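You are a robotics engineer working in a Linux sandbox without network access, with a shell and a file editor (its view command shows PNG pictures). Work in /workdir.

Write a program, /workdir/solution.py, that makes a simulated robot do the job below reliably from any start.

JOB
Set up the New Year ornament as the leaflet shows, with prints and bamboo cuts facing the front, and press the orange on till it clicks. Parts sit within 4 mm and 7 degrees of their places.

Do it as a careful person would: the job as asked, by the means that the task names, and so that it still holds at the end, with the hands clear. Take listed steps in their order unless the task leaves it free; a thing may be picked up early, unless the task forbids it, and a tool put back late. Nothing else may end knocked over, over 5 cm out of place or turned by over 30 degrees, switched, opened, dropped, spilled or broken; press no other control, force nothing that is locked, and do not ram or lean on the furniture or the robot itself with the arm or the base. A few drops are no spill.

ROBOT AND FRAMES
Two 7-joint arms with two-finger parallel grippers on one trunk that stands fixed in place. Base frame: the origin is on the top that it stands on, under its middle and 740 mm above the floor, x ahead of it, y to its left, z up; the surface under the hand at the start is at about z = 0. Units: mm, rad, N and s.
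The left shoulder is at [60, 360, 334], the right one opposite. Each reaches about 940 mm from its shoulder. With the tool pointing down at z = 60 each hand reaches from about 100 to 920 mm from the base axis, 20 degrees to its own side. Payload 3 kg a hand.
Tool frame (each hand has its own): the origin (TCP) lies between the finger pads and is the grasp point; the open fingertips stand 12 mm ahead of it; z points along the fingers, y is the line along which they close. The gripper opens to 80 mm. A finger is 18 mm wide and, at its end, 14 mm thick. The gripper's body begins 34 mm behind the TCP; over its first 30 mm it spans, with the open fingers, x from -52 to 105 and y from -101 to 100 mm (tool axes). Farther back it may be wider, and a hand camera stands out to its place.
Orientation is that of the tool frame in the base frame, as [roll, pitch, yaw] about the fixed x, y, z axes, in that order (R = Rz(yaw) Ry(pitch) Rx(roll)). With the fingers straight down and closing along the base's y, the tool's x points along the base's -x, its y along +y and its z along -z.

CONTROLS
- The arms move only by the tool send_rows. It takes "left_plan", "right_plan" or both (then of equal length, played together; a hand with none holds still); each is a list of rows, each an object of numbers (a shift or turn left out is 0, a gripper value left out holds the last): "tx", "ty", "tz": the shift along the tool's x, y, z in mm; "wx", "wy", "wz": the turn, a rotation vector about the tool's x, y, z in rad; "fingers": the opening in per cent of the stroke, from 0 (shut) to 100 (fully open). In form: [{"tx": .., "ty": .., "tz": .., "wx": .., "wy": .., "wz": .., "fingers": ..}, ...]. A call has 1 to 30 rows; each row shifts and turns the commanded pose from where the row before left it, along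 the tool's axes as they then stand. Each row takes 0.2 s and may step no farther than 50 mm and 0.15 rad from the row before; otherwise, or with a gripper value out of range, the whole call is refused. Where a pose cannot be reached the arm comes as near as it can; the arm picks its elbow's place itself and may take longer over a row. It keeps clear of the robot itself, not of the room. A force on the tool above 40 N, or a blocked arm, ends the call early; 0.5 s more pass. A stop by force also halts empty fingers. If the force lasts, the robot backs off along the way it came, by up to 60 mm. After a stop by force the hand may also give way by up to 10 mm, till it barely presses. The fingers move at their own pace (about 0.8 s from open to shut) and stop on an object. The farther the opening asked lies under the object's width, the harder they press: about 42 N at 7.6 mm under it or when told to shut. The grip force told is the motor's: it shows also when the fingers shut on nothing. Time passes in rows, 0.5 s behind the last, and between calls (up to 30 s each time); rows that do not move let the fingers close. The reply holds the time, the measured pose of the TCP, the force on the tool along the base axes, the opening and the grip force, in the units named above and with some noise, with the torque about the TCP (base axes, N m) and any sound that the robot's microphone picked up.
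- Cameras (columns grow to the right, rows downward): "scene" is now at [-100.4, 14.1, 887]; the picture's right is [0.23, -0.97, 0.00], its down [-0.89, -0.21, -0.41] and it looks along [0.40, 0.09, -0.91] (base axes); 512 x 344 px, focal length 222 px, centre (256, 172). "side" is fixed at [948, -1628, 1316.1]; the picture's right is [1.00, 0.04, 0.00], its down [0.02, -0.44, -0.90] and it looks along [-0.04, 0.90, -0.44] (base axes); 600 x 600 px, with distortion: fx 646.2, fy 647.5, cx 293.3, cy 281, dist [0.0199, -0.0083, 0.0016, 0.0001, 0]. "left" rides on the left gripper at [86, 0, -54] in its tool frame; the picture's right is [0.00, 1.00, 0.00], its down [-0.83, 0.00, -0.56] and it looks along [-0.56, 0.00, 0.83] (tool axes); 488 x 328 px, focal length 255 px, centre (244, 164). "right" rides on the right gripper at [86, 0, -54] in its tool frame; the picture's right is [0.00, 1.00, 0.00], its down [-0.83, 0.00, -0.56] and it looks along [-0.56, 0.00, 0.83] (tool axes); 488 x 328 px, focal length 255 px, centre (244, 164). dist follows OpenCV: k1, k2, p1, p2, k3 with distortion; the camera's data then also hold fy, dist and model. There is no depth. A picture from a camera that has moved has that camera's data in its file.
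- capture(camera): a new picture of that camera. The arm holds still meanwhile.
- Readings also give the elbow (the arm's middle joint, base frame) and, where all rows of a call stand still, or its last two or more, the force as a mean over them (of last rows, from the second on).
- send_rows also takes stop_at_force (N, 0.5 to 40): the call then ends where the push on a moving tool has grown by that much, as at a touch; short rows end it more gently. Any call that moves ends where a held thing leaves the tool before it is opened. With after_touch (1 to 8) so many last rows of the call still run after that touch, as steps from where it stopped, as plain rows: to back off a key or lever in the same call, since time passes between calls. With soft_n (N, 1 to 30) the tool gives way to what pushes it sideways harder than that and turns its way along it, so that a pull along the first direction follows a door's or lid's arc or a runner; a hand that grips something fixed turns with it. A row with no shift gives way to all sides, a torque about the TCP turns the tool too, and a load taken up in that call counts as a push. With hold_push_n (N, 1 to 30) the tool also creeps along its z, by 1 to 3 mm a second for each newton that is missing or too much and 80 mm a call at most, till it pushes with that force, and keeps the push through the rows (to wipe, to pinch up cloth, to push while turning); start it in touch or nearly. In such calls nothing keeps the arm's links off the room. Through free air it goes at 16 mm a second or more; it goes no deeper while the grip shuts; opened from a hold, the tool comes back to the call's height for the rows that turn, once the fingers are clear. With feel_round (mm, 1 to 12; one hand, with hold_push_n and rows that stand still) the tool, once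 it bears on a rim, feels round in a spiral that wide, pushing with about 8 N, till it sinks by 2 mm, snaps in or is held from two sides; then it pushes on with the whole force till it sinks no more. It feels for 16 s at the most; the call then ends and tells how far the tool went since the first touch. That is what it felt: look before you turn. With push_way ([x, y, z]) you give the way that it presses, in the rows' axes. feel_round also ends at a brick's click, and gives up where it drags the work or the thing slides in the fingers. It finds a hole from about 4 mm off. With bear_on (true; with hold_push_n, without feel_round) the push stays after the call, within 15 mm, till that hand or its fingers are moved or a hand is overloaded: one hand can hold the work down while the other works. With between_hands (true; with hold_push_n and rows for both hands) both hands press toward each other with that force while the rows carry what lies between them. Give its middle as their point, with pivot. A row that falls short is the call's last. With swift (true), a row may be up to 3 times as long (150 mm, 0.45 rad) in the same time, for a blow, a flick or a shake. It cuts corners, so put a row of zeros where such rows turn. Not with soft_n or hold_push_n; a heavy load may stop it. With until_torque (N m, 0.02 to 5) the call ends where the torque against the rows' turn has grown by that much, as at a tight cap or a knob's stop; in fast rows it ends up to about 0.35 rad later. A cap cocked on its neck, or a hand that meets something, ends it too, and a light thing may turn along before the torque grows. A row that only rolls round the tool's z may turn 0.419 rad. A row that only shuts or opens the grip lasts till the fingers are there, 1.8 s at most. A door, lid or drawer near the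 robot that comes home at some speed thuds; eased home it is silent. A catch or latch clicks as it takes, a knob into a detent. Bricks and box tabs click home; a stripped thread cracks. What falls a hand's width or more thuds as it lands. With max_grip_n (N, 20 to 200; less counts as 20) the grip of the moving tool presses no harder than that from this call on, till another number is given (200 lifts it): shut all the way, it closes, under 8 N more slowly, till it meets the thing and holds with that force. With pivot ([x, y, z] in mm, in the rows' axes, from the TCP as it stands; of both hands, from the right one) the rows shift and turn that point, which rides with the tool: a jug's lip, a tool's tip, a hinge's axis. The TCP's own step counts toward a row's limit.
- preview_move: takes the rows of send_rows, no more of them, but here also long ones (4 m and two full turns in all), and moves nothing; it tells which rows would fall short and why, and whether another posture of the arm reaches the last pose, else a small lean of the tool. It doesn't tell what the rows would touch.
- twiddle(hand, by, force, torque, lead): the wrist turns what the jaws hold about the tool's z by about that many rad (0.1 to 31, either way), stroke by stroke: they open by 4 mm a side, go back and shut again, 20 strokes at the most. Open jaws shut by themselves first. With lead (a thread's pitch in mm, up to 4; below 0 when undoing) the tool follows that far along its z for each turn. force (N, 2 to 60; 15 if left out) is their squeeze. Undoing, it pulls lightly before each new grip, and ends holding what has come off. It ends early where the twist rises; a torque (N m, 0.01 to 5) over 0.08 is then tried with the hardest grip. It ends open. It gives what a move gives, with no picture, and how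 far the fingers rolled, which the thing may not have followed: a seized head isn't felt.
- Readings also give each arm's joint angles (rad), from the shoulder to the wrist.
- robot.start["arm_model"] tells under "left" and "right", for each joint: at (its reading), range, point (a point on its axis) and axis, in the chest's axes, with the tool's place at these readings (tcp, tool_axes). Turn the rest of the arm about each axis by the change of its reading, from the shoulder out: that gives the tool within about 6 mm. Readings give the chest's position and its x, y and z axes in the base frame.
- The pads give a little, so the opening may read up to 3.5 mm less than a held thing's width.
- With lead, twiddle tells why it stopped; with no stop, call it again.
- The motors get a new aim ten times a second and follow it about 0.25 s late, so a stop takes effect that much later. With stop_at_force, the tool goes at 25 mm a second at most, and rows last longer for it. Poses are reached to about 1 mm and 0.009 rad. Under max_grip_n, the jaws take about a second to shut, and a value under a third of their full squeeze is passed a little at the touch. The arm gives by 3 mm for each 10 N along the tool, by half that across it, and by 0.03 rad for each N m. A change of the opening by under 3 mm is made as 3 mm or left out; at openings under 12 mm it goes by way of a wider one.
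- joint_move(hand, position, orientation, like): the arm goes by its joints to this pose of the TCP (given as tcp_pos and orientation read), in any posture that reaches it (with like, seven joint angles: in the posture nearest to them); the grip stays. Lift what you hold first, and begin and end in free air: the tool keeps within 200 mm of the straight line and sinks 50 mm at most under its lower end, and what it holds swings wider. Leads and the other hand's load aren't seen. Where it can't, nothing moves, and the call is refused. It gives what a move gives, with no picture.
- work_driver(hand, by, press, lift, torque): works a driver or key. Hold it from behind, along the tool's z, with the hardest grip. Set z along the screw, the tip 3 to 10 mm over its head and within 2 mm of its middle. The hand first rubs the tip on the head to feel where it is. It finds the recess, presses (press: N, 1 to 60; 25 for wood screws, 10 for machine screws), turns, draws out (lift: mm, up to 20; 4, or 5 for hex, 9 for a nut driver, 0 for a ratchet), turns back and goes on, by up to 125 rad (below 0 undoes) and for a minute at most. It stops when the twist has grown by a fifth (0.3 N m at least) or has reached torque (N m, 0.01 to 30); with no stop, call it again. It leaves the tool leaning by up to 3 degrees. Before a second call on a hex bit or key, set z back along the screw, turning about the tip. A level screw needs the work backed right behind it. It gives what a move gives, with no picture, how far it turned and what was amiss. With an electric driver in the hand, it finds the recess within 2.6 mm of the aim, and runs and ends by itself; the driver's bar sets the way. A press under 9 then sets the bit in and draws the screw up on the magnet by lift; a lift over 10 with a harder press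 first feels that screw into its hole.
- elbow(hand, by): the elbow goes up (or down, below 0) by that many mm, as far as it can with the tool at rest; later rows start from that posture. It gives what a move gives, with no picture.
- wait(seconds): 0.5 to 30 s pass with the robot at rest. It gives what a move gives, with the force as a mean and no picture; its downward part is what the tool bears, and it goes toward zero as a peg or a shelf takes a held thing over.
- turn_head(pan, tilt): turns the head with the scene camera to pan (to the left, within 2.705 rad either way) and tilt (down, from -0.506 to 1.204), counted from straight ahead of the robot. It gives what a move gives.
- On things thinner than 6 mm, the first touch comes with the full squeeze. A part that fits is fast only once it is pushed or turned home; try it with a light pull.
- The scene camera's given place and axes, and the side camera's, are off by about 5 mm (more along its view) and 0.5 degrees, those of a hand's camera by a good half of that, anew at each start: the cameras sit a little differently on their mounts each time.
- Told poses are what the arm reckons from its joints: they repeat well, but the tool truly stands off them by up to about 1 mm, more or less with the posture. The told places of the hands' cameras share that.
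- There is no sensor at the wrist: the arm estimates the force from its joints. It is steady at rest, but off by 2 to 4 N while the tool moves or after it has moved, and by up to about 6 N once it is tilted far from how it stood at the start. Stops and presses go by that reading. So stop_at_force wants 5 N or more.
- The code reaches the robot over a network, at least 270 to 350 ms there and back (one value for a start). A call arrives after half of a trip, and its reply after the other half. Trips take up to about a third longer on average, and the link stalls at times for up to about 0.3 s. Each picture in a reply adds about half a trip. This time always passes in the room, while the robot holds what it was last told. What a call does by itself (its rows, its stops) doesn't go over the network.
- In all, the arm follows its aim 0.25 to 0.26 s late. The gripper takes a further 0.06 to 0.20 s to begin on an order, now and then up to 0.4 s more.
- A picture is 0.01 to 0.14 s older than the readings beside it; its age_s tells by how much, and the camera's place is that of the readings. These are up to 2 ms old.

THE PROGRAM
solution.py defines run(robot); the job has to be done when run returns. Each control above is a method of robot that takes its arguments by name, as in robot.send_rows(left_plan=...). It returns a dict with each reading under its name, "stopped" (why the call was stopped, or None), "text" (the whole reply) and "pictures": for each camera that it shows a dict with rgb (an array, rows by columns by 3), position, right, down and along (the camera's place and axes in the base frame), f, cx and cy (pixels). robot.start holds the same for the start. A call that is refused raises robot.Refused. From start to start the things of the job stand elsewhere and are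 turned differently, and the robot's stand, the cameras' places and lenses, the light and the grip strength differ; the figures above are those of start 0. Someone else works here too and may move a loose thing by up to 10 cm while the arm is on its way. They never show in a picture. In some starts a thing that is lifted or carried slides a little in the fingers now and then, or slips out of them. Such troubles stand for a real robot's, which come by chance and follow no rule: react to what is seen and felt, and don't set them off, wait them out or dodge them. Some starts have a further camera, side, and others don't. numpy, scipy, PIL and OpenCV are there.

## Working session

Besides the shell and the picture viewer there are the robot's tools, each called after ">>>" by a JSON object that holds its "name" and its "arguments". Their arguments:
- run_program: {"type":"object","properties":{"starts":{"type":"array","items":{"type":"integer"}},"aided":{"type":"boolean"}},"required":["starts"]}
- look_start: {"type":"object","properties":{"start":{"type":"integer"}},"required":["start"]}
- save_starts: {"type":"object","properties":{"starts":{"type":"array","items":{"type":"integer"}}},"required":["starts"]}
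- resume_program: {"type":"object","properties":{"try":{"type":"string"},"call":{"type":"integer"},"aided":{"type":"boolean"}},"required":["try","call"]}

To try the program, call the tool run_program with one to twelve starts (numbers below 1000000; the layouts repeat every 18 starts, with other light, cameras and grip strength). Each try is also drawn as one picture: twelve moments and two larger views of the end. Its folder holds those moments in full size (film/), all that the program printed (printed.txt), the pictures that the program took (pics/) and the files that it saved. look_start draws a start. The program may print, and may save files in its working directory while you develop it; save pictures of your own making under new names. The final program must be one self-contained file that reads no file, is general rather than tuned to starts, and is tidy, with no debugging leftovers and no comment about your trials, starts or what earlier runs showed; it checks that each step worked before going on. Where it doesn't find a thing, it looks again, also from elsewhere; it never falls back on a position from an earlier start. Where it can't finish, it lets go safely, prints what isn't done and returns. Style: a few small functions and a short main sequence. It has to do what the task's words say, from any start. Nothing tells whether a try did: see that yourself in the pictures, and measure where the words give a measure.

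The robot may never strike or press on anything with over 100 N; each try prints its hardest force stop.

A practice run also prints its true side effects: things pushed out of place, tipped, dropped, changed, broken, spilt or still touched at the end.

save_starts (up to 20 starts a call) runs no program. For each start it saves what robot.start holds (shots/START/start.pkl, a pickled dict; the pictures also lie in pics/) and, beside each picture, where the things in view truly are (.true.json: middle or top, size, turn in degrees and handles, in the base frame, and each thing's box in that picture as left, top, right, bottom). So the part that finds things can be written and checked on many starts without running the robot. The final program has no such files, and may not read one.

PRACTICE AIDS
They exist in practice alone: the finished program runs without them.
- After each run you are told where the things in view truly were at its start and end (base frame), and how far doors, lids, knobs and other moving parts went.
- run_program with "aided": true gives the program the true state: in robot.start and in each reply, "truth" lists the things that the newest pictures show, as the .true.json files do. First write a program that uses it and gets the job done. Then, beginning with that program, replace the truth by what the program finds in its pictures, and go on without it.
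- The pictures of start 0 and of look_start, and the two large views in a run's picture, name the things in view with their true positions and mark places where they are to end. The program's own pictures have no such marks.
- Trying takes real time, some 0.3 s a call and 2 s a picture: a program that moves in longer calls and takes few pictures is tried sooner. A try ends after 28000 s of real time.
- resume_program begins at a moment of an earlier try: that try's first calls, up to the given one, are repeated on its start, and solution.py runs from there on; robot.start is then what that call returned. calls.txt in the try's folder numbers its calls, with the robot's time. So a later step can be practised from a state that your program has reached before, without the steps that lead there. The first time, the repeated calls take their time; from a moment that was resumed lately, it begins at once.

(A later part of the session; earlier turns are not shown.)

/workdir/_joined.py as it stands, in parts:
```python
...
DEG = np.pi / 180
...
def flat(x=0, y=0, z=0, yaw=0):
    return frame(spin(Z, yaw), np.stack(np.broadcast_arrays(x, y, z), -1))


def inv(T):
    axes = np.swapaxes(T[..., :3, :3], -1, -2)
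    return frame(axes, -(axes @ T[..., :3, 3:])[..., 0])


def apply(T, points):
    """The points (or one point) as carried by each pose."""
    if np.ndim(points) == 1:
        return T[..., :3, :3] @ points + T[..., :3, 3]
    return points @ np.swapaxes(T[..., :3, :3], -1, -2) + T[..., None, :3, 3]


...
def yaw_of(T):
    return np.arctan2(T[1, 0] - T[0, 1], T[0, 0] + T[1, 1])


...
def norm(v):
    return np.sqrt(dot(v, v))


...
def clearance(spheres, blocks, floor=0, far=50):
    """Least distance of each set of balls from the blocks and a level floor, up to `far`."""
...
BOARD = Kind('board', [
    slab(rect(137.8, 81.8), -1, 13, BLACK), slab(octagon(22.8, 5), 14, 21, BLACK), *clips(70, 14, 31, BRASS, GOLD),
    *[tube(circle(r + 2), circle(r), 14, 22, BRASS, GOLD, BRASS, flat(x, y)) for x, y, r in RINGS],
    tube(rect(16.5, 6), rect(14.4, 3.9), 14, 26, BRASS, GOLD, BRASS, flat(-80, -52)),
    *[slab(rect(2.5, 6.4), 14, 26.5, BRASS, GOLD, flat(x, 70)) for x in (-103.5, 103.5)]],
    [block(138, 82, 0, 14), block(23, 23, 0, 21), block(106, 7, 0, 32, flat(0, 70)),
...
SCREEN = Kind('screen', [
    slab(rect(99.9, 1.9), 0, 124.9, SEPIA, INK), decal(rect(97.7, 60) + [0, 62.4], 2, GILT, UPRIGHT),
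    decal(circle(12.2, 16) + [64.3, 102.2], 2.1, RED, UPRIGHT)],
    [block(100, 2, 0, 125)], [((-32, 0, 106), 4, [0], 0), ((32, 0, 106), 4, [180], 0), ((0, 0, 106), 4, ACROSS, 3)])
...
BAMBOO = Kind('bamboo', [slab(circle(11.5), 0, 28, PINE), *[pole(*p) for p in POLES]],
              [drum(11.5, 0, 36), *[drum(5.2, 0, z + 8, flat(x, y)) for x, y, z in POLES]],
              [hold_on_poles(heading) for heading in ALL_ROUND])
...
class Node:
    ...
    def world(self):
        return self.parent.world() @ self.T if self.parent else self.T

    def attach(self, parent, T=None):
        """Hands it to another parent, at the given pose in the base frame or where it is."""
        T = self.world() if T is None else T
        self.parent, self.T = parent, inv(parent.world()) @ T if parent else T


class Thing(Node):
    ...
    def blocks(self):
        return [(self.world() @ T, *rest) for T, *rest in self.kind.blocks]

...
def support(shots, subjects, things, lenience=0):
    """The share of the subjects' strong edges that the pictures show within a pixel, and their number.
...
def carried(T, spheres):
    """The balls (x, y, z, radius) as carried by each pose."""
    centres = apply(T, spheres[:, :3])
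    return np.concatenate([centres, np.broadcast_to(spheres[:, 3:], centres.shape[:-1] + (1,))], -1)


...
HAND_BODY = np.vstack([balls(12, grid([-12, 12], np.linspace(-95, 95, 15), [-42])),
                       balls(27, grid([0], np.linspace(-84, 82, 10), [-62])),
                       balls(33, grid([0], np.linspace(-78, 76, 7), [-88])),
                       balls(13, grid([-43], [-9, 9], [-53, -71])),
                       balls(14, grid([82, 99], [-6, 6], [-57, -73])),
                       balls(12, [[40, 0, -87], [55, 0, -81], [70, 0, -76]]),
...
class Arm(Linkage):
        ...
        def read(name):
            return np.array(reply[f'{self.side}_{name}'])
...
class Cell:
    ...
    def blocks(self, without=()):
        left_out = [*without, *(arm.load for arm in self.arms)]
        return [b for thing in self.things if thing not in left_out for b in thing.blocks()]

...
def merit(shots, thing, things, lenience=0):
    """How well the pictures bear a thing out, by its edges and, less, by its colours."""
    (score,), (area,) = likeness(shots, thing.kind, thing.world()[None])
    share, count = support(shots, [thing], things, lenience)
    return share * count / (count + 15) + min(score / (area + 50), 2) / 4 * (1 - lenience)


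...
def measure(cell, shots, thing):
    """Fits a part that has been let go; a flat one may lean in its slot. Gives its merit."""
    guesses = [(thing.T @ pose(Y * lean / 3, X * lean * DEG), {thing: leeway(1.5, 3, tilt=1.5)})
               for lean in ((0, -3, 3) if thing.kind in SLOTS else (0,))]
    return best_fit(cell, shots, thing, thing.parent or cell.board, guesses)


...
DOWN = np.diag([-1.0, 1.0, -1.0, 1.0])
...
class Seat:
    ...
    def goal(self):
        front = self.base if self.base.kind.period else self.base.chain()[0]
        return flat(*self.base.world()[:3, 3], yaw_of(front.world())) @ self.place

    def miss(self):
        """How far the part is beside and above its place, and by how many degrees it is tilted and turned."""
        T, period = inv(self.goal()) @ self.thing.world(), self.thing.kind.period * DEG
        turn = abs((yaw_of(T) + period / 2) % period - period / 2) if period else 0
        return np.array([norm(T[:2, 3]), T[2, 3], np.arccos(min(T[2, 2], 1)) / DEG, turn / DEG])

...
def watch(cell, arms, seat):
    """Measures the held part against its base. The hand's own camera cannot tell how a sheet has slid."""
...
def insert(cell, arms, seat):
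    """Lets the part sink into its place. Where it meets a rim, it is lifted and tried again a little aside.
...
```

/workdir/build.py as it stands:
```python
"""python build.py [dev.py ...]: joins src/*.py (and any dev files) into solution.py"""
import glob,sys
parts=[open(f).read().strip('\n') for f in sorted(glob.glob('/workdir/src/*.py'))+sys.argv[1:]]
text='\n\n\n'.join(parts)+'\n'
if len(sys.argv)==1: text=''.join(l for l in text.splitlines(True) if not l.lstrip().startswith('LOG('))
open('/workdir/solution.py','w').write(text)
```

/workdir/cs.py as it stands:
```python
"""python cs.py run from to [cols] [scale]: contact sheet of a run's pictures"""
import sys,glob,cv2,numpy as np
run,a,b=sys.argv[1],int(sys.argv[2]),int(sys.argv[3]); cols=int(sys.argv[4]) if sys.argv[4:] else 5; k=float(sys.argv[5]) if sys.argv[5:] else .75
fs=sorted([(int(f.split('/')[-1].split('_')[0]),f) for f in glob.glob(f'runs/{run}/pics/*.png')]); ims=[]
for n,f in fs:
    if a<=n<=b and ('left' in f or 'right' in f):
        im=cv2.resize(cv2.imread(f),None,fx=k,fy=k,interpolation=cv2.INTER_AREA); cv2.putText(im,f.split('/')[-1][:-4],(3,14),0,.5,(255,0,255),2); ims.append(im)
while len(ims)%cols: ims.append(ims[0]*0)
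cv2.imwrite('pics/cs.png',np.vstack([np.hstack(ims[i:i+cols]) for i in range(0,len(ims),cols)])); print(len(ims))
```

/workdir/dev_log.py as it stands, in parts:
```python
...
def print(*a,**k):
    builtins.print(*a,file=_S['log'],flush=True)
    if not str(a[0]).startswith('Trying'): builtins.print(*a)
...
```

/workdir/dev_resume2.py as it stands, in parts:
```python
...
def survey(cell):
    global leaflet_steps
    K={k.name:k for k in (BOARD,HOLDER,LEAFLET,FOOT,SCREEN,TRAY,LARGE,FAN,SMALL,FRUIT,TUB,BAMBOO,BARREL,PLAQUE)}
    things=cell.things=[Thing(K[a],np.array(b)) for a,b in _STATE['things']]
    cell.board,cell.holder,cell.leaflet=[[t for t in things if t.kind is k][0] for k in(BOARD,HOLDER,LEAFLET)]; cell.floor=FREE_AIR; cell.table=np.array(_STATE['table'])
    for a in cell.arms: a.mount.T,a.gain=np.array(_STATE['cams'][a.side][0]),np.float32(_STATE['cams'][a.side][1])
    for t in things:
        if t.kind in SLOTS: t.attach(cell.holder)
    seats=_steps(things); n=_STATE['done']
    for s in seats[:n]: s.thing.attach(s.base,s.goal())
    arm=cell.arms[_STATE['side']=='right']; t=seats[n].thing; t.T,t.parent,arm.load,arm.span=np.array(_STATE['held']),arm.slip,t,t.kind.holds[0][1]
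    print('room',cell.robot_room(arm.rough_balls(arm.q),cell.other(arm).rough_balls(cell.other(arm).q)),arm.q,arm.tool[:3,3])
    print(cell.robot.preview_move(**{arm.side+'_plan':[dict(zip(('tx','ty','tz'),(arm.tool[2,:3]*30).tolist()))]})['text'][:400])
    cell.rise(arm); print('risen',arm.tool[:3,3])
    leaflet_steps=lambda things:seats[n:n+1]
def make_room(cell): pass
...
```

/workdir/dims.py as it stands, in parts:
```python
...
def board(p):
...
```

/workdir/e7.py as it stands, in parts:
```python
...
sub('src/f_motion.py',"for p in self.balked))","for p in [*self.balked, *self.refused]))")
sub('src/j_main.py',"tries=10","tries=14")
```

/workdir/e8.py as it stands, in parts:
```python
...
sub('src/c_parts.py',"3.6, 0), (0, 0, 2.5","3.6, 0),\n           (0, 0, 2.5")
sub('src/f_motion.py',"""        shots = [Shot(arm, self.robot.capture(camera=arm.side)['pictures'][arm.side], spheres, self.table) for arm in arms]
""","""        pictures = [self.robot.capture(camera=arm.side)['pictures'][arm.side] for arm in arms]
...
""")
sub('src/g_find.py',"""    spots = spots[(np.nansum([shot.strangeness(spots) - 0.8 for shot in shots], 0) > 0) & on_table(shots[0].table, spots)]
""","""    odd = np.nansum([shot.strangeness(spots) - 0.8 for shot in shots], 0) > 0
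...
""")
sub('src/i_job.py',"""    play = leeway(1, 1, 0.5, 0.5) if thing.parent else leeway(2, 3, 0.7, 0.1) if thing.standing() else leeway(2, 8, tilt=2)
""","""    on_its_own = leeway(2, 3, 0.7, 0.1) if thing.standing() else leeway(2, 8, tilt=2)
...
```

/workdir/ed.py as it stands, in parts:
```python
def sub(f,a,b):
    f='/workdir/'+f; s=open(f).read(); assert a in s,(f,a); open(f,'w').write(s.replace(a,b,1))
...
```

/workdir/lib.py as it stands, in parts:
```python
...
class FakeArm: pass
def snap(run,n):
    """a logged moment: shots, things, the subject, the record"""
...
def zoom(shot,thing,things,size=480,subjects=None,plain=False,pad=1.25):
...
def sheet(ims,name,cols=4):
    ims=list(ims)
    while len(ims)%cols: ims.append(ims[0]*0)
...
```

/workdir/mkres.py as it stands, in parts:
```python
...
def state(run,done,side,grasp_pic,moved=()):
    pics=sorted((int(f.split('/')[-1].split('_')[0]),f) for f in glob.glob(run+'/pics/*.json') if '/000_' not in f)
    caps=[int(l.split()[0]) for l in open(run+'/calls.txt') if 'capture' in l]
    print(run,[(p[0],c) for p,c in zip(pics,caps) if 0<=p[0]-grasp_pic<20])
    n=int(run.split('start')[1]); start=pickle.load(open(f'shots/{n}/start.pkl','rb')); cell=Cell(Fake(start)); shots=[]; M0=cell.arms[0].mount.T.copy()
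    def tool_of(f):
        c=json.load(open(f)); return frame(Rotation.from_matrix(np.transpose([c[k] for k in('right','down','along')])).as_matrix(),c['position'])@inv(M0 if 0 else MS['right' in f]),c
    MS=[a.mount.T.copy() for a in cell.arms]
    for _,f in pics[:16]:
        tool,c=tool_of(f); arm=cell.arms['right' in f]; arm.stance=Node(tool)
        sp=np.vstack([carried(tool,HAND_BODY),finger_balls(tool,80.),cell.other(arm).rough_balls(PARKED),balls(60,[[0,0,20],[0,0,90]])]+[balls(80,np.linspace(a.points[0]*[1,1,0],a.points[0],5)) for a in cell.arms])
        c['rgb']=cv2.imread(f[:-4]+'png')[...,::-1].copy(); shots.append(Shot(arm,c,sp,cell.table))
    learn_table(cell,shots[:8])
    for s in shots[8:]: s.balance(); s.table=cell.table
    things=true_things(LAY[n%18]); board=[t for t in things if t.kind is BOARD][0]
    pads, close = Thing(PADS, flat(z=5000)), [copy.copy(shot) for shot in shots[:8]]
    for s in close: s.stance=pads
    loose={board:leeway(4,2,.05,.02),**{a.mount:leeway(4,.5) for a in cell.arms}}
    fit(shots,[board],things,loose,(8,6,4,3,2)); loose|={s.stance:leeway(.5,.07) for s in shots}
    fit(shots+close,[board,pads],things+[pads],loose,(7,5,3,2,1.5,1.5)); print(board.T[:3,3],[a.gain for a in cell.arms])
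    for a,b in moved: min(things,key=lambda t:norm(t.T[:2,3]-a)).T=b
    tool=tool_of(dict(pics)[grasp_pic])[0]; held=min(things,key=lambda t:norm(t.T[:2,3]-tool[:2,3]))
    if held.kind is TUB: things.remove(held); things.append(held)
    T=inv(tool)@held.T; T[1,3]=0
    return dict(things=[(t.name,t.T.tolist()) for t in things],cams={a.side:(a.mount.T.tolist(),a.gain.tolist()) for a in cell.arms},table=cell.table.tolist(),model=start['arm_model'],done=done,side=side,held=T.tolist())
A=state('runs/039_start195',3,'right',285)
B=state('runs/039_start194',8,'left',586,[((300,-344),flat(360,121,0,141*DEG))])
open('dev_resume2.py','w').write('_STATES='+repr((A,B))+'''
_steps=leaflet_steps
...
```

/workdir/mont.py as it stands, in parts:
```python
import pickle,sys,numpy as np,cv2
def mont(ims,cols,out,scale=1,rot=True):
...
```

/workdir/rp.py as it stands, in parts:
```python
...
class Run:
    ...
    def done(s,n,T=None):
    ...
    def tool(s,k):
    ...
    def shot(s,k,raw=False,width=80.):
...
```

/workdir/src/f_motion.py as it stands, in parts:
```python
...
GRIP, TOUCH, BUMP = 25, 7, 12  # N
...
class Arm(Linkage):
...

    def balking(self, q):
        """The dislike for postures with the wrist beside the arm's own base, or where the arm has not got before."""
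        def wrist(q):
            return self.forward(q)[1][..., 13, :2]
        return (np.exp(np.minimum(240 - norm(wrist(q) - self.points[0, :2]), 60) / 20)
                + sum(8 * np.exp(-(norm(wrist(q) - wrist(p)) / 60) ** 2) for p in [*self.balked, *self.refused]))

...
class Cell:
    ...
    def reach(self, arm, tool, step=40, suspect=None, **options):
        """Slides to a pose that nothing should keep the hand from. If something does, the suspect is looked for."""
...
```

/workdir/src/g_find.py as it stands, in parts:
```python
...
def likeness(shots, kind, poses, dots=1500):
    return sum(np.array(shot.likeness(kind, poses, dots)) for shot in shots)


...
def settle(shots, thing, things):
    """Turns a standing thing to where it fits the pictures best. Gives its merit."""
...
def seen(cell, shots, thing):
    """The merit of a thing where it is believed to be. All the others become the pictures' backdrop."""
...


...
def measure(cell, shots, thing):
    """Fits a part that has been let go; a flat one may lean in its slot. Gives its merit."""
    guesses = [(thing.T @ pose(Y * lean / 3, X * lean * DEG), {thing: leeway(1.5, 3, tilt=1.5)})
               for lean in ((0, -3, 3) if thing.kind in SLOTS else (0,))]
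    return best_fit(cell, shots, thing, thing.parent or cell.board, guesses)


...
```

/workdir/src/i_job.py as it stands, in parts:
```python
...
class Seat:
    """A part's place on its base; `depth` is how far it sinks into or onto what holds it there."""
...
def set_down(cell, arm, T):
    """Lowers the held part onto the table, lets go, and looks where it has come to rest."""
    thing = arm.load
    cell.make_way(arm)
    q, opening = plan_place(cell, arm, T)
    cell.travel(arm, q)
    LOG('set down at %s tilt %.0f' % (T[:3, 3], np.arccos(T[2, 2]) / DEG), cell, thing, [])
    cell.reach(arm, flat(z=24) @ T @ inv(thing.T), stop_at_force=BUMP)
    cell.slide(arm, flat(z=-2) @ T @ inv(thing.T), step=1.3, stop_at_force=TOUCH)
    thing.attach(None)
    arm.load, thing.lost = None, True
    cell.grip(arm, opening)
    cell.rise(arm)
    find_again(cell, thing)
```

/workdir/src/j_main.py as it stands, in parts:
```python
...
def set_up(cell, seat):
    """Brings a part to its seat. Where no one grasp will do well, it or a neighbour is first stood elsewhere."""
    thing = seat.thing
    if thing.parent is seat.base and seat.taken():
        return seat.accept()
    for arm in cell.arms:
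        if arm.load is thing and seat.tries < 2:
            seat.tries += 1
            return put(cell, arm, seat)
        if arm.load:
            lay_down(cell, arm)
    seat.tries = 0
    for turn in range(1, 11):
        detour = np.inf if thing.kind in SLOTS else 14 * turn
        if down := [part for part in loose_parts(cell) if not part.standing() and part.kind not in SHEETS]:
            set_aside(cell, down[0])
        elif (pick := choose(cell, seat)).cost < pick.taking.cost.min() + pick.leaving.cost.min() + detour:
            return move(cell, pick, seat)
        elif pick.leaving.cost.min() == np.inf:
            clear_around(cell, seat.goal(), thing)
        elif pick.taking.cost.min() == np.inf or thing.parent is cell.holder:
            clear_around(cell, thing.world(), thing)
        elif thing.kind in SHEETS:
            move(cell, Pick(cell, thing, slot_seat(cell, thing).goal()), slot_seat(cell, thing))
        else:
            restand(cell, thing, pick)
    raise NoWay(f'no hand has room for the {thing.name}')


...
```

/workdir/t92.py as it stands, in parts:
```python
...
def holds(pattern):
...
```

```bash
cd /workdir && export OMP_NUM_THREADS=1 OPENBLAS_NUM_THREADS=1 && cat > t162.py <<'EOF'
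from rp import *
run,x,y,a=sys.argv[1],*map(float,sys.argv[2:5])
R=Run(run); cell=R.cell
R.done(2,flat(x,y,0,a*DEG))
scr=R.seats[1]; ks=list(R.pics); on=0; n=0
for k in [k for k in ks if 150<k]:
    s=R.shot(k); scr.thing.attach(scr.base,scr.goal()); B=cell.board.T
    c=clearance(carried(R.tool(k)[0],HAND_BODY),scr.thing.blocks(),-np.inf)
    if support([s],[scr.thing],cell.things)[1]<100:
        if on and c<25: print(k,'- room %.0f'%c,end=' | ')
        continue
    m=measure(cell,[s],scr.thing); T=inv(scr.goal())@scr.thing.world(); on=on or m>.7; mid=apply(T,scr.thing.shape.middle)[1]
    if on: print(k,'%.1f %.1f'%(m,mid)+(' room %.0f'%c if c<25 else ''),end=' | ')
    cell.board.T=B; n+=on and mid>2.7
    if n>3: break
print()
EOF
(python t162.py 043_start201 387 47 2 > a.txt; python t162.py 043_start202 353 9 -87 >> a.txt) & python t162.py 043_start205 246 80 -96 > b.txt; wait; cat a.txt b.txt; cat src/e_arm* | head -50; python cs.py 043_start201 264 305 4 0.9
```

```text
220 0.9 -0.3 | 225 0.5 -0.4 | 226 0.9 -0.3 | 255 0.3 -0.4 | 260 0.6 0.0 room 21 | 261 0.7 -0.4 | 264 0.7 0.1 room 16 | 265 0.7 -0.5 | 270 0.7 1.5 room 16 | 271 0.6 -0.2 | 276 0.8 1.4 | 277 0.8 0.8 | 294 - room 15 | 297 - room 15 | 305 0.7 4.0 | 310 0.5 4.4 room 16 | 314 0.6 3.9 room 10 | 320 0.4 1.3 room 10 | 326 1.1 3.8 | 
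183 0.9 2.4 | 187 1.1 2.5 | 192 - room 9 | 193 1.4 0.2 | 198 1.3 2.9 | 199 1.4 2.2 | 230 0.2 1.3 | 237 0.3 0.5 room 18 | 238 0.5 1.6 | 241 0.4 0.4 room 13 | 242 0.5 1.6 | 246 0.4 0.6 room 13 | 252 0.7 3.3 | 254 0.5 1.6 | 279 1.2 3.6 | 287 1.0 2.7 room 17 | 
314 0.7 1.5 | 319 0.8 -0.3 | 323 - room 10 | 324 1.4 -0.0 | 329 0.5 -0.5 | 330 1.4 0.0 | 354 1.4 -0.6 | 361 1.0 -0.5 | 365 1.0 -0.3 | 370 1.0 -0.4 room 25 | 376 1.2 3.3 | 410 0.8 0.4 | 415 0.7 1.9 room 15 | 419 0.7 2.1 room 9 | 424 0.7 1.6 room 9 | 431 1.3 3.4 | 459 1.1 3.3 | 465 1.0 3.4 | 
# ---------------------------------------------------------------- the arms' geometry

def balls(radius, centres):
    return np.c_[centres, np.broadcast_to(radius, len(centres))]


def carried(T, spheres):
    """The balls (x, y, z, radius) as carried by each pose."""
    centres = apply(T, spheres[:, :3])
    return np.concatenate([centres, np.broadcast_to(spheres[:, 3:], centres.shape[:-1] + (1,))], -1)


def gap(some, others):
    """Least distance between two sets of balls."""
    between = norm(some[..., :, None, :3] - others[..., None, :, :3])
    return (between - some[..., :, None, 3] - others[..., None, :, 3]).min((-1, -2))


ROUGH_HAND = np.vstack([balls(42, grid([0], [-75, -38, 0, 38, 75], [-68])),
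                        balls(24, grid([0], [-45, -15, 15, 45], [-12])),
                        balls(28, [[90, 0, -65], [50, 0, -80], [-38, 0, -62]]),
                        balls(50, [[0, 0, -130], [0, 45, -130]])])
HAND_BODY = np.vstack([balls(12, grid([-12, 12], np.linspace(-95, 95, 15), [-42])),
                       balls(27, grid([0], np.linspace(-84, 82, 10), [-62])),
                       balls(33, grid([0], np.linspace(-78, 76, 7), [-88])),
                       balls(13, grid([-43], [-9, 9], [-53, -71])),
                       balls(14, grid([82, 99], [-6, 6], [-57, -73])),
                       balls(12, [[40, 0, -87], [55, 0, -81], [70, 0, -76]]),
                       balls(48, [[0, 0, -130], [0, 0, -165]]), balls(34, [[0, 62, -132]])])
FINGER = np.vstack([balls(4.5, grid([-4.7, 0, 4.7], np.linspace(inner, outer, 2 + (outer > 14)), [z]))
                    for z, inner, outer in ((7.7, 4.5, 9.5), (2, 4.5, 10.5), (-4, 5.5, 13), (-10, 9, 16),
                                            (-16, 11, 19), (-23, 10, 22), (-30, 7, 22))])


def finger_balls(tools, openings):
    return np.concatenate([carried(tools @ flat(yaw=yaw) @ flat(y=openings / 2), FINGER) for yaw in (0, np.pi)], -2)


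def swing(axis, u, v):
    """The angle about the axis that takes u towards v."""
    return np.arctan2(dot(np.cross(u, v), axis), dot(u, v) - dot(u, axis) * dot(v, axis))


def swing_twice(a, b, u, v, branch):
    """The angles about two square axes that take u to v, turning about b first."""
    middle = (dot(v, a)[..., None] * a + dot(u, b)[..., None] * b
              + (branch * np.sqrt(dot(u, u) - dot(v, a) ** 2 - dot(u, b) ** 2))[..., None] * np.cross(a, b))
    return swing(a, middle, v), swing(b, u, middle)


12
```

View /workdir/pics/cs.png

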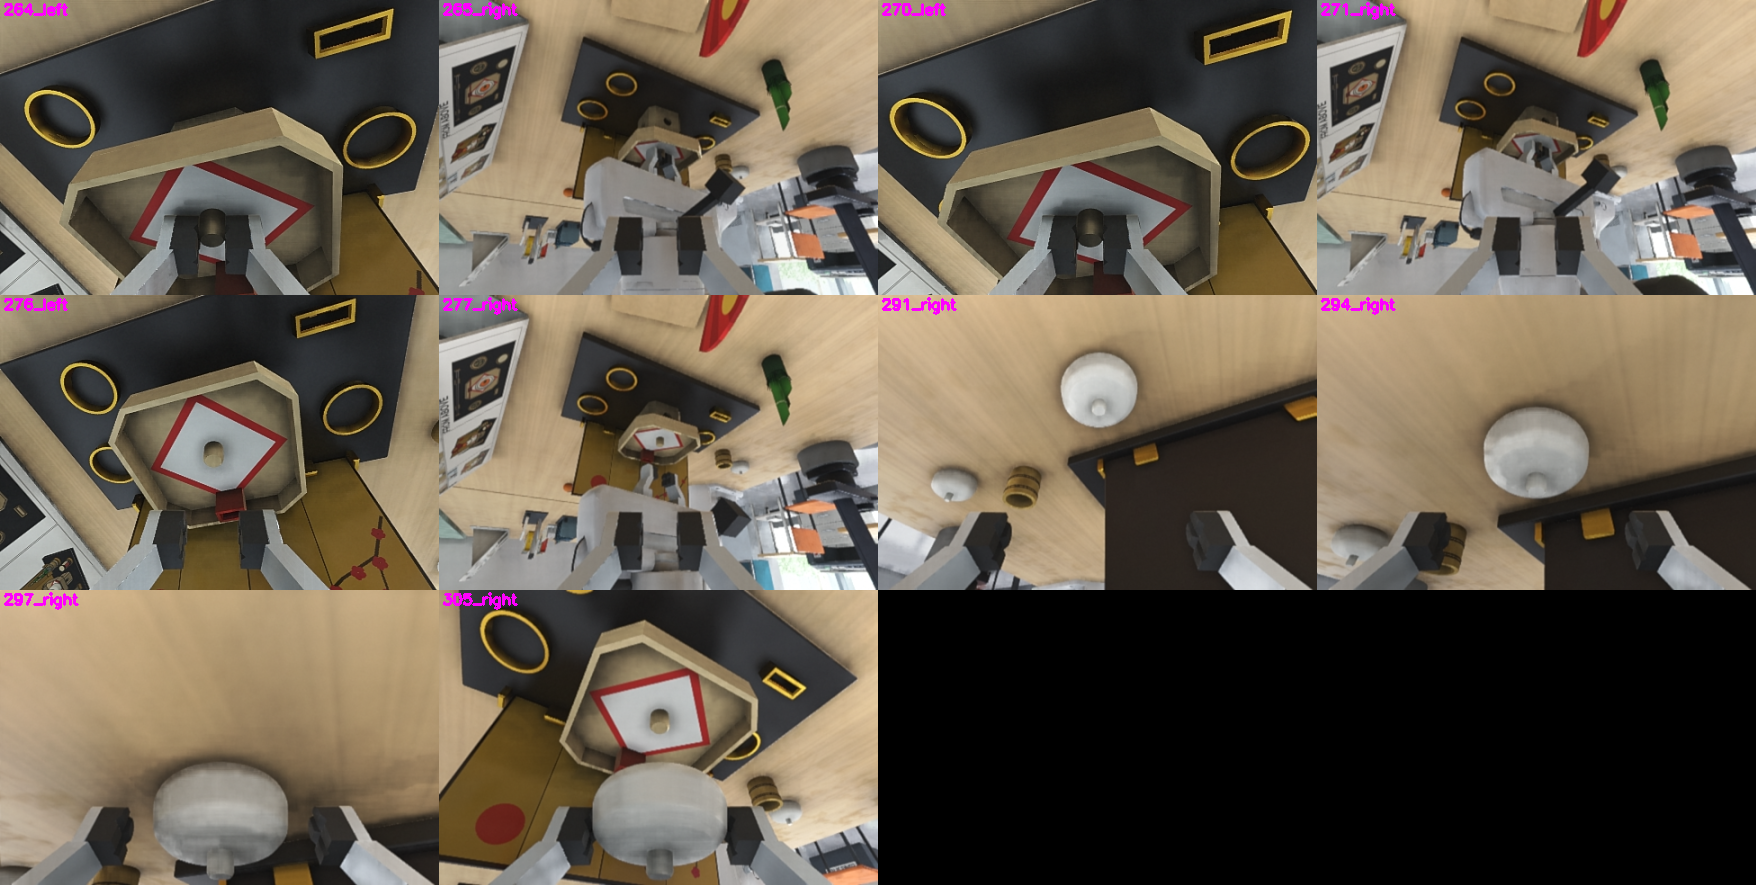

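```bash
cd /workdir && export OMP_NUM_THREADS=1 OPENBLAS_NUM_THREADS=1 && cat > t163.py <<'EOF'
from lib import *
fs=sorted(glob.glob('runs/0[23]*/log.txt'))[::-1]
for f in fs[int(sys.argv[1])::2]:
    run=f.split('/')[1]; row=[]
    for l in open(f):
        if ' verify' in l and 'foot' not in l:
            n=int(l.split()[0])
            try: shots,things,t,D=snap(run,n)
            except Exception as e: continue
            board=[x for x in things if x.kind is BOARD][0]; scr=[x for x in things if x.kind is SCREEN][0]
            c=FakeArm(); c.things,c.board=things,board; scr.attach(board,board.T@flat(0,70,14))
            if support(shots,[scr],things)[1]<100: continue
            m=measure(c,shots,scr)
            if m>.7: row.append((t.name[:3],apply(scr.T,scr.shape.middle)[1]-70))
    if len(row)>5:
        end=np.median([r[1] for r in row[-6:]])
        print(run,'%.1f'%end,' '.join('%s %.1f'%r for r in row[:8]) if abs(end)>1.5 else '',flush=True)
EOF
timeout 560 python t163.py 0 > a.txt & timeout 560 python t163.py 1 > b.txt; wait; cat a.txt b.txt | awk 'NF>2' | sort; cat a.txt b.txt | awk 'NF==2{printf "%s ",$2}'
```

```text
023_start12 3.2 scr 3.2 tra 3.1 lar 3.1 fan 3.3 sma 3.1 ora 3.7 tub 2.6 tub 3.0
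025_start58 3.0 scr -0.1 tra 3.7 lar 3.5 fan 2.9 sma 2.9 ora 3.2 tub 2.4 tub 3.2
025_start60 -1.7 scr -2.0 tra -1.5 lar -2.2 fan -1.9 sma -1.9 ora -1.9 tub -1.7 tub -2.9
025_start72 3.5 scr -0.1 tra 4.5 lar 3.5 fan 3.2 sma 3.5 ora 3.6 tub 3.1 tub 3.4
026_start86 2.5 scr 0.2 tra 2.9 lar 2.7 fan 2.4 sma 2.6 ora 2.6 tub 2.2 tub 2.6
026_start90 1.9 scr 2.1 tra 2.8 lar 1.7 fan 1.9 sma 1.9 ora 1.9 tub 2.3 tub 2.3
027_start105 -2.4 scr -2.1 tra -2.3 lar -2.1 lar -2.1 fan -2.5 sma -2.6 ora -2.1 tub -2.7
027_start93 2.7 scr -0.6 tra 2.9 lar 3.2 fan 3.5 sma 3.6 ora 3.6 tub 2.5 tub 2.8
033_start125 2.9 scr -0.3 tra 3.5 lar 3.3 fan 3.2 sma 3.2 ora 3.5 tub 2.8 tub 3.1
033_start130 3.2 scr -0.6 tra 3.4 lar 3.1 fan 3.2 sma 3.9 ora 3.1 tub 3.4 tub 3.1
033_start131 3.1 scr -0.0 tra 3.5 lar 3.5 fan 2.9 sma 3.4 ora 3.8 tub 3.1 tub 3.1
035_start137 3.0 scr 0.1 tra 3.2 lar 3.3 fan 3.3 sma 3.3 ora 3.3 tub 2.8 tub 2.9
035_start141 -2.6 scr -2.5 tra -2.6 lar -2.4 fan -2.7 sma -2.5 ora -2.4 tub -2.9 tub -2.6
036_start153 3.1 scr -0.2 tra 3.5 lar 3.4 fan 3.4 sma 3.4 ora 3.5 tub 2.9 tub 3.5
036_start157 3.3 tra 3.6 lar 3.4 fan 3.3 sma 3.3 ora 3.2 tub 3.0 tub 3.0 bam 3.4
037_start163 3.1 scr 3.3 tra 3.5 lar 3.4 fan 3.1 sma 2.8 ora 3.5 tub 3.0 tub 3.1
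037_start165 2.9 scr 0.0 tra 3.6 lar 3.6 fan 3.4 sma 3.3 ora 3.8 tub 2.8 tub 3.5
0.2 -0.0 -0.4 -0.0 -0.5 -0.7 0.0 -0.0 -0.4 0.2 0.3 -0.1 0.1 -0.2 -0.2 -0.1 0.2 -0.2 0.0 -0.1 0.1 -0.3 -0.2 -0.1 -0.5 0.0 -0.2 -0.4 0.2 -0.0 -0.4 -0.2 -0.2 -0.3 0.0 -0.2 0.1 0.0 -0.1 0.0 -0.3 -0.2 -0.1 -0.1 -0.0 -0.2 -0.4 -0.1 -0.3 -0.2 -0.2 -0.2 -0.3 -0.4 -0.1 -0.1 -0.4 -0.3 -0.1 -0.2 -0.6 -0.4 -0.1 -0.0 -0.0 -0.0 -0.4 -0.2 -0.4 -0.3 -0.1 -0.2 -0.2 -0.2 -0.3 -0.0 -0.0 0.1 -0.3 0.1 -0.2 -0.4 -0.5 -0.0 0.0 -0.1 -0.0 -0.1 -0.3 -0.1 -0.1 0.0 -0.6 -0.3 0.4 -0.0 0.3 -0.1 
```

```bash
cd /workdir && export OMP_NUM_THREADS=1 OPENBLAS_NUM_THREADS=1 && cat > t164.py <<'EOF'
from rp import *
R=Run('043_start201'); cell=R.cell
R.done(9,flat(387,47,0,2*DEG)); seat=R.seats[9]
tool=R.tool(583)[0]; t=min([x for x in cell.things if x.kind is BAMBOO],key=lambda x:norm((x.T-tool)[:2,3])); 
if t is not seat.thing: t.T,seat.thing.T=seat.thing.T,t.T; t=seat.thing
held=inv(tool)@t.T; print('grasp',inv(held)[:3,3],yaw_of(inv(held)@DOWN)/DEG,np.arcsin(inv(held)[2,0])/DEG)
end=inv(R.tool(620)[0])@flat(287,60,19,-33*DEG); print('at the end',inv(end)[:3,3],yaw_of(inv(end)@DOWN)/DEG,np.arcsin(inv(end)[2,0])/DEG)
arm=cell.arms[0]; held[1,3]=0; t.T,t.parent,arm.load=held,arm.slip,t; ims=[]
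for ks in ([592],[598,599],[603,604],[607,608],[611,612],[615,616],[620,621]):
    shots=[R.shot(k,width=20 if k==ks[0] else 45) for k in ks]; arm.slip.parent=shots[0].stance; arm.tool=shots[0].stance.T
    cell.shoot=lambda *a:shots
    watch(cell,cell.arms[:len(ks)],seat); H=inv(t.T)
    print(ks,H[:3,3],'%.0f %.0f'%(yaw_of(H@DOWN)/DEG,np.arcsin(H[2,0])/DEG),seat.miss(),[round(merit([s],t,cell.things,.45),2) for s in shots])
    if ks[0] in(592,598,607,620): ims+=[zoom(s,t,cell.things,380,pad=.9) for s in shots]
sheet(ims,'z.png',4)
EOF
python t164.py
```

```text
grasp [ 1.2  -1.61 55.6 ] -129.30553627775362 50.025328779720425
at the end [-5.1  -6.32 83.35] -122.29075014776589 52.13557749896916
[592] [-1.1  -3.2  53.22] -113 47 [  7.31 104.28   3.34  17.63] [np.float64(0.14)]
[598, 599] [-0.62 -5.12 74.53] -101 48 [ 7.67 43.96  2.83 28.11] [np.float64(0.3), np.float64(0.67)]
[603, 604] [ 0.52 -3.96 82.58] -88 49 [ 1.87 25.7   1.41 51.48] [np.float64(0.55), np.float64(0.64)]
[607, 608] [ 0.52 -3.97 82.55] -88 49 [ 1.1   9.41  1.19 51.52] [np.float64(0.54), np.float64(0.44)]
[611, 612] [ 0.52 -3.96 82.55] -88 49 [ 6.36 29.52  4.17 39.62] [np.float64(0.48), np.float64(0.58)]
[615, 616] [ 0.51 -3.92 82.55] -88 49 [ 1.39 36.03  9.69 57.85] [np.float64(0.55), np.float64(0.5)]
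[620, 621] [ 0.52 -3.97 82.52] -88 49 [ 2.05  1.35  3.26 69.16] [np.float64(0.54), np.float64(0.41)]
```

View /workdir/pics/z.png

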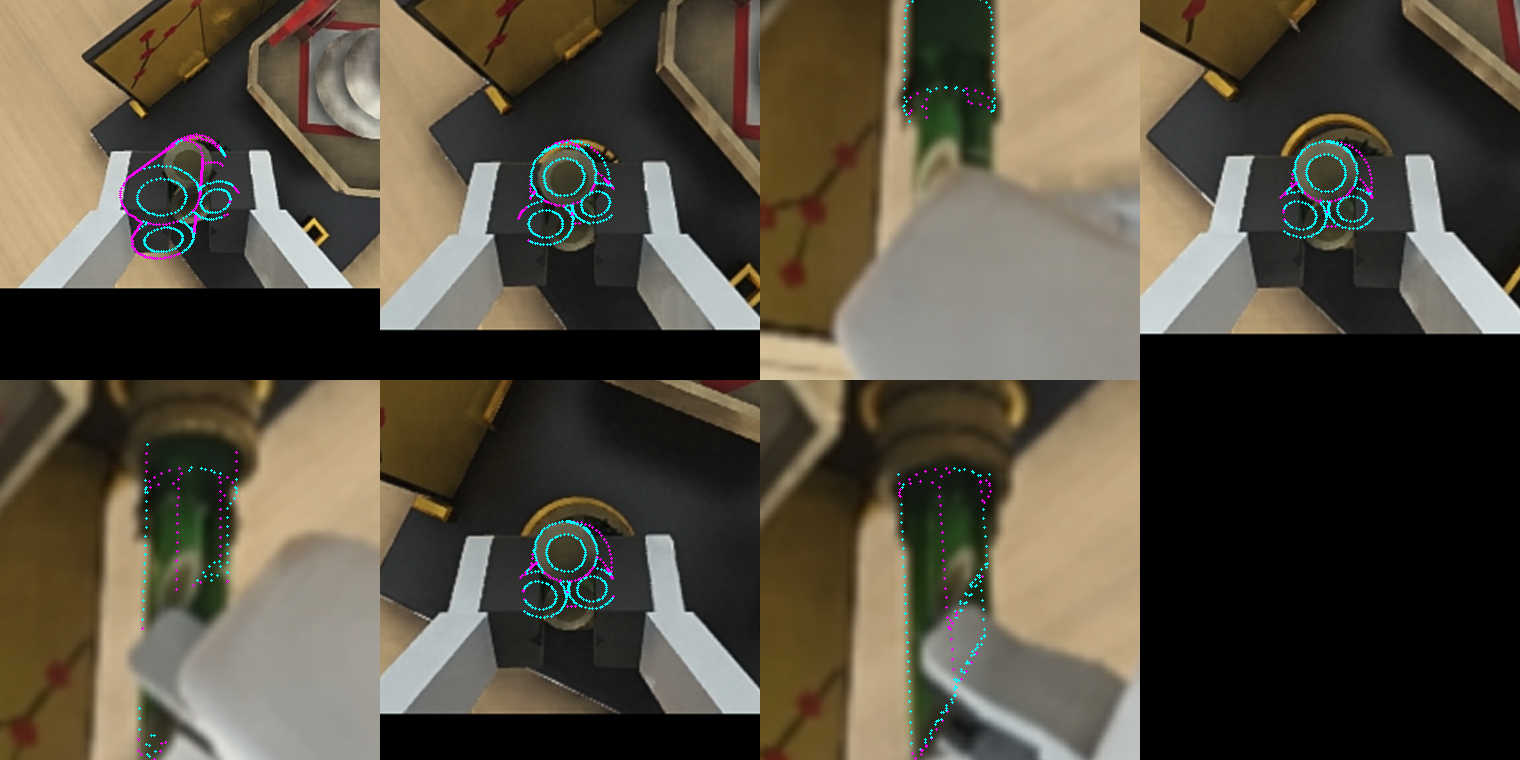

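```bash
cd /workdir && export OMP_NUM_THREADS=1 OPENBLAS_NUM_THREADS=1 && cat ed.py && python - <<'EOF'
from ed import sub
sub('src/g_find.py','''    return sum(np.array(shot.likeness(kind, poses, dots)) for shot in shots)
''','''    return sum((shot.likeness(kind, poses, dots) for shot in shots), np.zeros((2, len(poses))))
''')
sub('src/g_find.py','''    """Fits a part that has been let go; a flat one may lean in its slot. Gives its merit."""
''','''    """Fits a part that has been let go; a bamboo may face any way, a flat part lean in its slot. Gives its merit."""
    if thing.kind is BAMBOO:
        seen(cell, shots, thing)
        settle(shots, thing, cell.things)
''')
s=open('mkres.py').read()
a=s.index("A=state("); b=s.index("open('dev_resume2.py'")
s=s[:a]+"A=B=state('runs/043_start201',9,'left',583,[((419,36),flat(387,47,0,2*DEG))])\n"+s[b:]
s=s.replace("    T=inv(tool)@held.T; T[1,3]=0","    if held.kind is BAMBOO: things.remove(held); things.insert(0,held)\n    T=inv(tool)@held.T")
s=s.replace("arm,t,t.kind.holds[0][1]","arm,t,t.kind.holds[0][1]")
open('mkres.py','w').write(s)
EOF
python mkres.py && python build.py dev_log.py dev_resume2.py; sed -n 525,545p runs/043_start201/calls.txt | tr '\n' ';'
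```

```text
def sub(f,a,b):
    f='/workdir/'+f; s=open(f).read(); assert a in s,(f,a); open(f,'w').write(s.replace(a,b,1))
def between(f,a,b,new):
    """replaces from the start of a up to the start of b (None: the end)"""
    f='/workdir/'+f; s=open(f).read(); i=s.index(a); j=len(s) if b is None else s.index(b,i+1); open(f,'w').write(s[:i]+new+s[j:])
runs/043_start201 [(583, 533), (592, 542), (598, 548), (599, 549)]
[418.7   35.46  -0.01] [array([0.95, 0.98, 1.03], dtype=float32), array([1.02, 1.02, 1.06], dtype=float32)]
525 973.1 s send_rows;526 974.5 s wait;527 974.8 s capture;528 976.8 s send_rows;529 978.1 s wait;530 978.4 s capture;531 982.2 s send_rows;532 983.6 s wait;533 984.0 s capture;534 986.2 s send_rows;535 987.9 s send_rows;536 989.0 s send_rows;537 990.6 s send_rows;538 991.9 s send_rows;539 993.3 s joint_move;540 995.9 s joint_move;541 997.2 s wait;542 997.6 s capture;543 999.7 s joint_move;544 1002.6 s joint_move;545 1005.5 s joint_move;
```

>>> {"name": "resume_program", "arguments": {"try": "043_start201", "call": 542}}

```text
start 201: the program ran to its end; ended at 1189 s after 88 calls; force stops 0; side effects: none; picture: runs/045_start201/film.png
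truly, at the start (base frame, mm): lacquer board middle [419.0, 36.0, 16.0], turned 2.0 degrees; offering stand foot middle [341.0, 309.0, 22.0], turned 145.0 degrees; offering tray middle [328.0, 468.0, 15.0], turned -136.0 degrees; large mochi middle [307.0, 188.0, 17.0], turned 45.0 degrees; small mochi middle [110.0, 137.0, 15.0], turned 126.0 degrees; straw tub middle [237.0, -293.0, 17.0], turned 50.0 degrees; bamboo bundle middle [310.0, -105.0, 50.0], turned -63.0 degrees; straw tub middle [187.0, 113.0, 17.0], turned -147.0 degrees; bamboo bundle middle [282.0, -237.0, 50.0], turned -143.0 degrees; sake barrel middle [352.0, -226.0, 18.0], turned 109.0 degrees; gold screen middle [533.0, -197.0, 71.0], turned -73.0 degrees; red fan middle [461.0, -167.0, 61.0], turned -73.0 degrees; greeting plaque middle [493.0, -272.0, 41.0], turned -73.0 degrees; leaflet middle [701.0, 180.0, 133.0], turned -97.0 degrees; ornament holder middle [504.0, -206.0, 14.0], turned -73.0 degrees
truly, at the end (base frame, mm): lacquer board middle [387.0, 47.0, 16.0], turned 2.0 degrees; offering stand foot middle [387.0, 48.0, 36.0], turned 92.0 degrees; offering tray middle [387.0, 47.0, 65.0], turned 2.0 degrees; large mochi middle [388.0, 42.0, 79.0], turned -82.0 degrees; small mochi middle [389.0, 42.0, 102.0], turned 54.0 degrees; straw tub middle [486.0, 69.0, 31.0], turned 8.0 degrees; bamboo bundle middle [368.0, 209.0, 11.0], turned -166.0 degrees; straw tub middle [286.0, 62.0, 31.0], turned 79.0 degrees; bamboo bundle middle [282.0, -237.0, 50.0], turned -143.0 degrees; sake barrel middle [352.0, -226.0, 18.0], turned 109.0 degrees; gold screen middle [383.0, 121.0, 77.0], turned 2.0 degrees; red fan middle [386.0, 85.0, 115.0], turned 2.0 degrees; greeting plaque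 middle [493.0, -272.0, 41.0], turned -73.0 degrees; toy orange middle [389.0, 42.0, 121.0], turned 105.0 degrees
room 50.0 [-0.2  0.9  1.5  2.4 -1.2  1.9 -0.2] [286.7  61.7 175.9]
every row is in reach
risen [286.7  61.7 175.9]
Not done, as the bamboo is not where it was: bamboo
```

```bash
cd /workdir && cat runs/04[4-9]_start201/log.txt | grep -v guesses | cut -c1-170 | tail -40
```

```text
        TROUBLE the left hand was stopped in row 3 (left hand): the force on the tool changed by as much as was asked; the commanded pose now lies on the row's line, as f
Trying again, as the left hand was stopped in row 3 (left hand): the force on the tool changed by as much as was asked; the commanded pose now lies on the row's line, as 
  5 c38 t988 bamboo set down at [359.8 280.2   0.1] tilt 0  miss   
    stopped: send_rows stopped in row 3 (le d): the  n the tool changed by as much as was asked; the c
        TROUBLE the left hand was stopped in row 3 (left hand): the force on the tool changed by as much as was asked; the commanded pose now lies on the row's line, as f
Trying again, as the left hand was stopped in row 3 (left hand): the force on the tool changed by as much as was asked; the commanded pose now lies on the row's line, as 
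  6 c44 t1005 bamboo set down at [359.7 280.1   0.1] tilt 0  miss   
    stopped: send_rows stopped in row 3 (le d): the  n the tool changed by as much as was asked; the c
        TROUBLE the left hand was stopped in row 3 (left hand): the force on the tool changed by as much as was asked; the commanded pose now lies on the row's line, as f
Trying again, as the left hand was stopped in row 3 (left hand): the force on the tool changed by as much as was asked; the commanded pose now lies on the row's line, as 
  7 c48 t1017 bamboo set down at [359.7 280.1   0.1] tilt 0  miss   
    stopped: send_rows stopped in row 3 (le d): the  n the tool changed by as much as was asked; the c
        TROUBLE the left hand was stopped in row 3 (left hand): the force on the tool changed by as much as was asked; the commanded pose now lies on the row's line, as f
Trying again, as the left hand was stopped in row 3 (left hand): the force on the tool changed by as much as was asked; the commanded pose now lies on the row's line, as 
  8 c55 t1033 bamboo set down at [359.8 280.2   0.1] tilt 0  miss   
    stopped: send_rows stopped in row 3 (le d): the  n the tool changed by as much as was asked; the c
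        TROUBLE the left hand was stopped in row 3 (left hand): the force on the tool changed by as much as was asked; the commanded pose now lies on the row's line, as f
Trying again, as the left hand was stopped in row 3 (left hand): the force on the tool changed by as much as was asked; the commanded pose now lies on the row's line, as 
  9 c60 t1048 bamboo set down at [359.8 280.2   0.1] tilt 0  miss   
    stopped: send_rows stopped in row 3 (le d): the  n the tool changed by as much as was asked; the c
        TROUBLE the left hand was stopped in row 3 (left hand): the force on the tool changed by as much as was asked; the commanded pose now lies on the row's line, as f
Trying again, as the left hand was stopped in row 3 (left hand): the force on the tool changed by as much as was asked; the commanded pose now lies on the row's line, as 
 10 c64 t1060 bamboo set down at [359.8 280.2   0.1] tilt 0  miss   
    stopped: send_rows stopped in row 3 (le d): the  n the tool changed by as much as was asked; the c
        TROUBLE the left hand was stopped in row 3 (left hand): the force on the tool changed by as much as was asked; the commanded pose now lies on the row's line, as f
Trying again, as the left hand was stopped in row 3 (left hand): the force on the tool changed by as much as was asked; the commanded pose now lies on the row's line, as 
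 11 c68 t1072 bamboo set down at [360.  280.3   0.1] tilt 0  miss   
    stopped: send_rows stopped in row 3 (le d): the  n the tool changed by as much as was asked; the c
        TROUBLE the left hand was stopped in row 3 (left hand): the force on the tool changed by as much as was asked; the commanded pose now lies on the row's line, as f
Trying again, as the left hand was stopped in row 3 (left hand): the force on the tool changed by as much as was asked; the commanded pose now lies on the row's line, as 
 12 c73 t1086 bamboo set down at [359.7 280.1   0.1] tilt 0  miss   
    stopped: send_rows stopped in row 3 (le d): the  n the tool changed by as much as was asked; the c
        TROUBLE the left hand was stopped in row 3 (left hand): the force on the tool changed by as much as was asked; the commanded pose now lies on the row's line, as f
Trying again, as the left hand was stopped in row 3 (left hand): the force on the tool changed by as much as was asked; the commanded pose now lies on the row's line, as 
 13 c77 t1098 bamboo set down at [359.8 280.2   0.1] tilt 0  miss   
    stopped: send_rows stopped in row 3 (le d): the  n the tool changed by as much as was asked; the c
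        TROUBLE the left hand was stopped in row 3 (left hand): the force on the tool changed by as much as was asked; the commanded pose now lies on the row's line, as f
Trying again, as the left hand was stopped in row 3 (left hand): the force on the tool changed by as much as was asked; the commanded pose now lies on the row's line, as 
        TROUBLE the bamboo is not where it was c82
Not done, as the bamboo is not where it was: bamboo
```

```bash
cd /workdir && cat runs/045_start201/log.txt | grep -v "^Trying" | cut -c1-150 | head -24; tail -4 runs/045_start201/log.txt | cut -c1-120
```

```text
room 50.0 [-0.2  0.9  1.5  2.4 -1.2  1.9 -0.2] [286.7  61.7 175.9]
every row is in reach
risen [286.7  61.7 175.9]
        guesses [ -8.  -9.   2. -11.   7.] 
  1 c3 t878 bamboo watch merit -0.43 l0.15/313 miss [  4.9 104.5   0.5  18.8]  slip [ 0.  0. -0.  0.  0.  0.]
    stopped: send_rows stopped in row 2 (le d): the  n the tool changed by as much as was asked; the c
        TROUBLE the left hand was stopped in row 2 (left hand): the force on the tool changed by as much as was asked; the commanded pose now lies on 
        guesses [11. 14. 15. 15.  2.] 
  2 c15 t911 bamboo watch merit -0.40 l0.17/321 miss [  0.1 100.8   0.2   0. ]  slip [ 0.   0.  -0.  -0.  -0.1  0. ]
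    stopped: send_rows stopped in row 2 (le d): the  n the tool changed by as much as was asked; the c
        TROUBLE the left hand was stopped in row 2 (left hand): the force on the tool changed by as much as was asked; the commanded pose now lies on 
  3 c26 t949 bamboo set down at [359.8 280.2   0.1] tilt 0  miss   
    stopped: send_rows stopped in row 3 (le d): the  n the tool changed by as much as was asked; the c
        TROUBLE the left hand was stopped in row 3 (left hand): the force on the tool changed by as much as was asked; the commanded pose now lies on 
  4 c32 t969 bamboo set down at [360.  280.3   0.1] tilt 0  miss   
    stopped: send_rows stopped in row 3 (le d): the  n the tool changed by as much as was asked; the c
        TROUBLE the left hand was stopped in row 3 (left hand): the force on the tool changed by as much as was asked; the commanded pose now lies on 
  5 c38 t988 bamboo set down at [359.8 280.2   0.1] tilt 0  miss   
    stopped: send_rows stopped in row 3 (le d): the  n the tool changed by as much as was asked; the c
        TROUBLE the left hand was stopped in row 3 (left hand): the force on the tool changed by as much as was asked; the commanded pose now lies on 
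  6 c44 t1005 bamboo set down at [359.7 280.1   0.1] tilt 0  miss   
    stopped: send_rows stopped in row 3 (le d): the  n the tool changed by as much as was asked; the c
        TROUBLE the left hand was stopped in row 3 (left hand): the force on the tool changed by as much as was asked; the commanded pose now lies on 
  7 c48 t1017 bamboo set down at [359.7 280.1   0.1] tilt 0  miss   
        TROUBLE the left hand was stopped in row 3 (left hand): the force on the tool changed by as much as was asked; t
Trying again, as the left hand was stopped in row 3 (left hand): the force on the tool changed by as much as was asked; 
        TROUBLE the bamboo is not where it was c82
Not done, as the bamboo is not where it was: bamboo
```

```bash
cd /workdir && export OMP_NUM_THREADS=1 OPENBLAS_NUM_THREADS=1 && python - <<'EOF'
from ed import sub
sub('src/f_motion.py','''    def balking(self, q):''','''    def firm(self):
        """Whether the fingers still hold the load by about the width at which they took it."""
        return self.width > self.span - 6

    def balking(self, q):''')
sub('src/j_main.py','if arm.load is thing and seat.tries < 2:','if arm.load is thing and arm.firm() and seat.tries < 2:')
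sub('src/i_job.py','cell.reach(arm, flat(z=24) @ T @ inv(thing.T), stop_at_force=BUMP)','cell.reach(arm, flat(z=45) @ T @ inv(thing.T), stop_at_force=BUMP)')
sub('src/i_job.py','"""Lowers the held part onto the table, lets go, and looks where it has come to rest."""','"""Lowers the held part till it touches the table, lets go, and looks where it has come to rest."""')
s=open('dev_resume2.py').read()
s=s.replace("leaflet_steps=lambda things:seats[n:n+1]","leaflet_steps=lambda things:[Seat(t,seats[n].base,seats[n].place@flat(yaw=-35*DEG),29),seats[n]]")
open('dev_resume2.py','w').write(s)
EOF
python build.py dev_log.py dev_resume2.py
```

```text
(no output)
```

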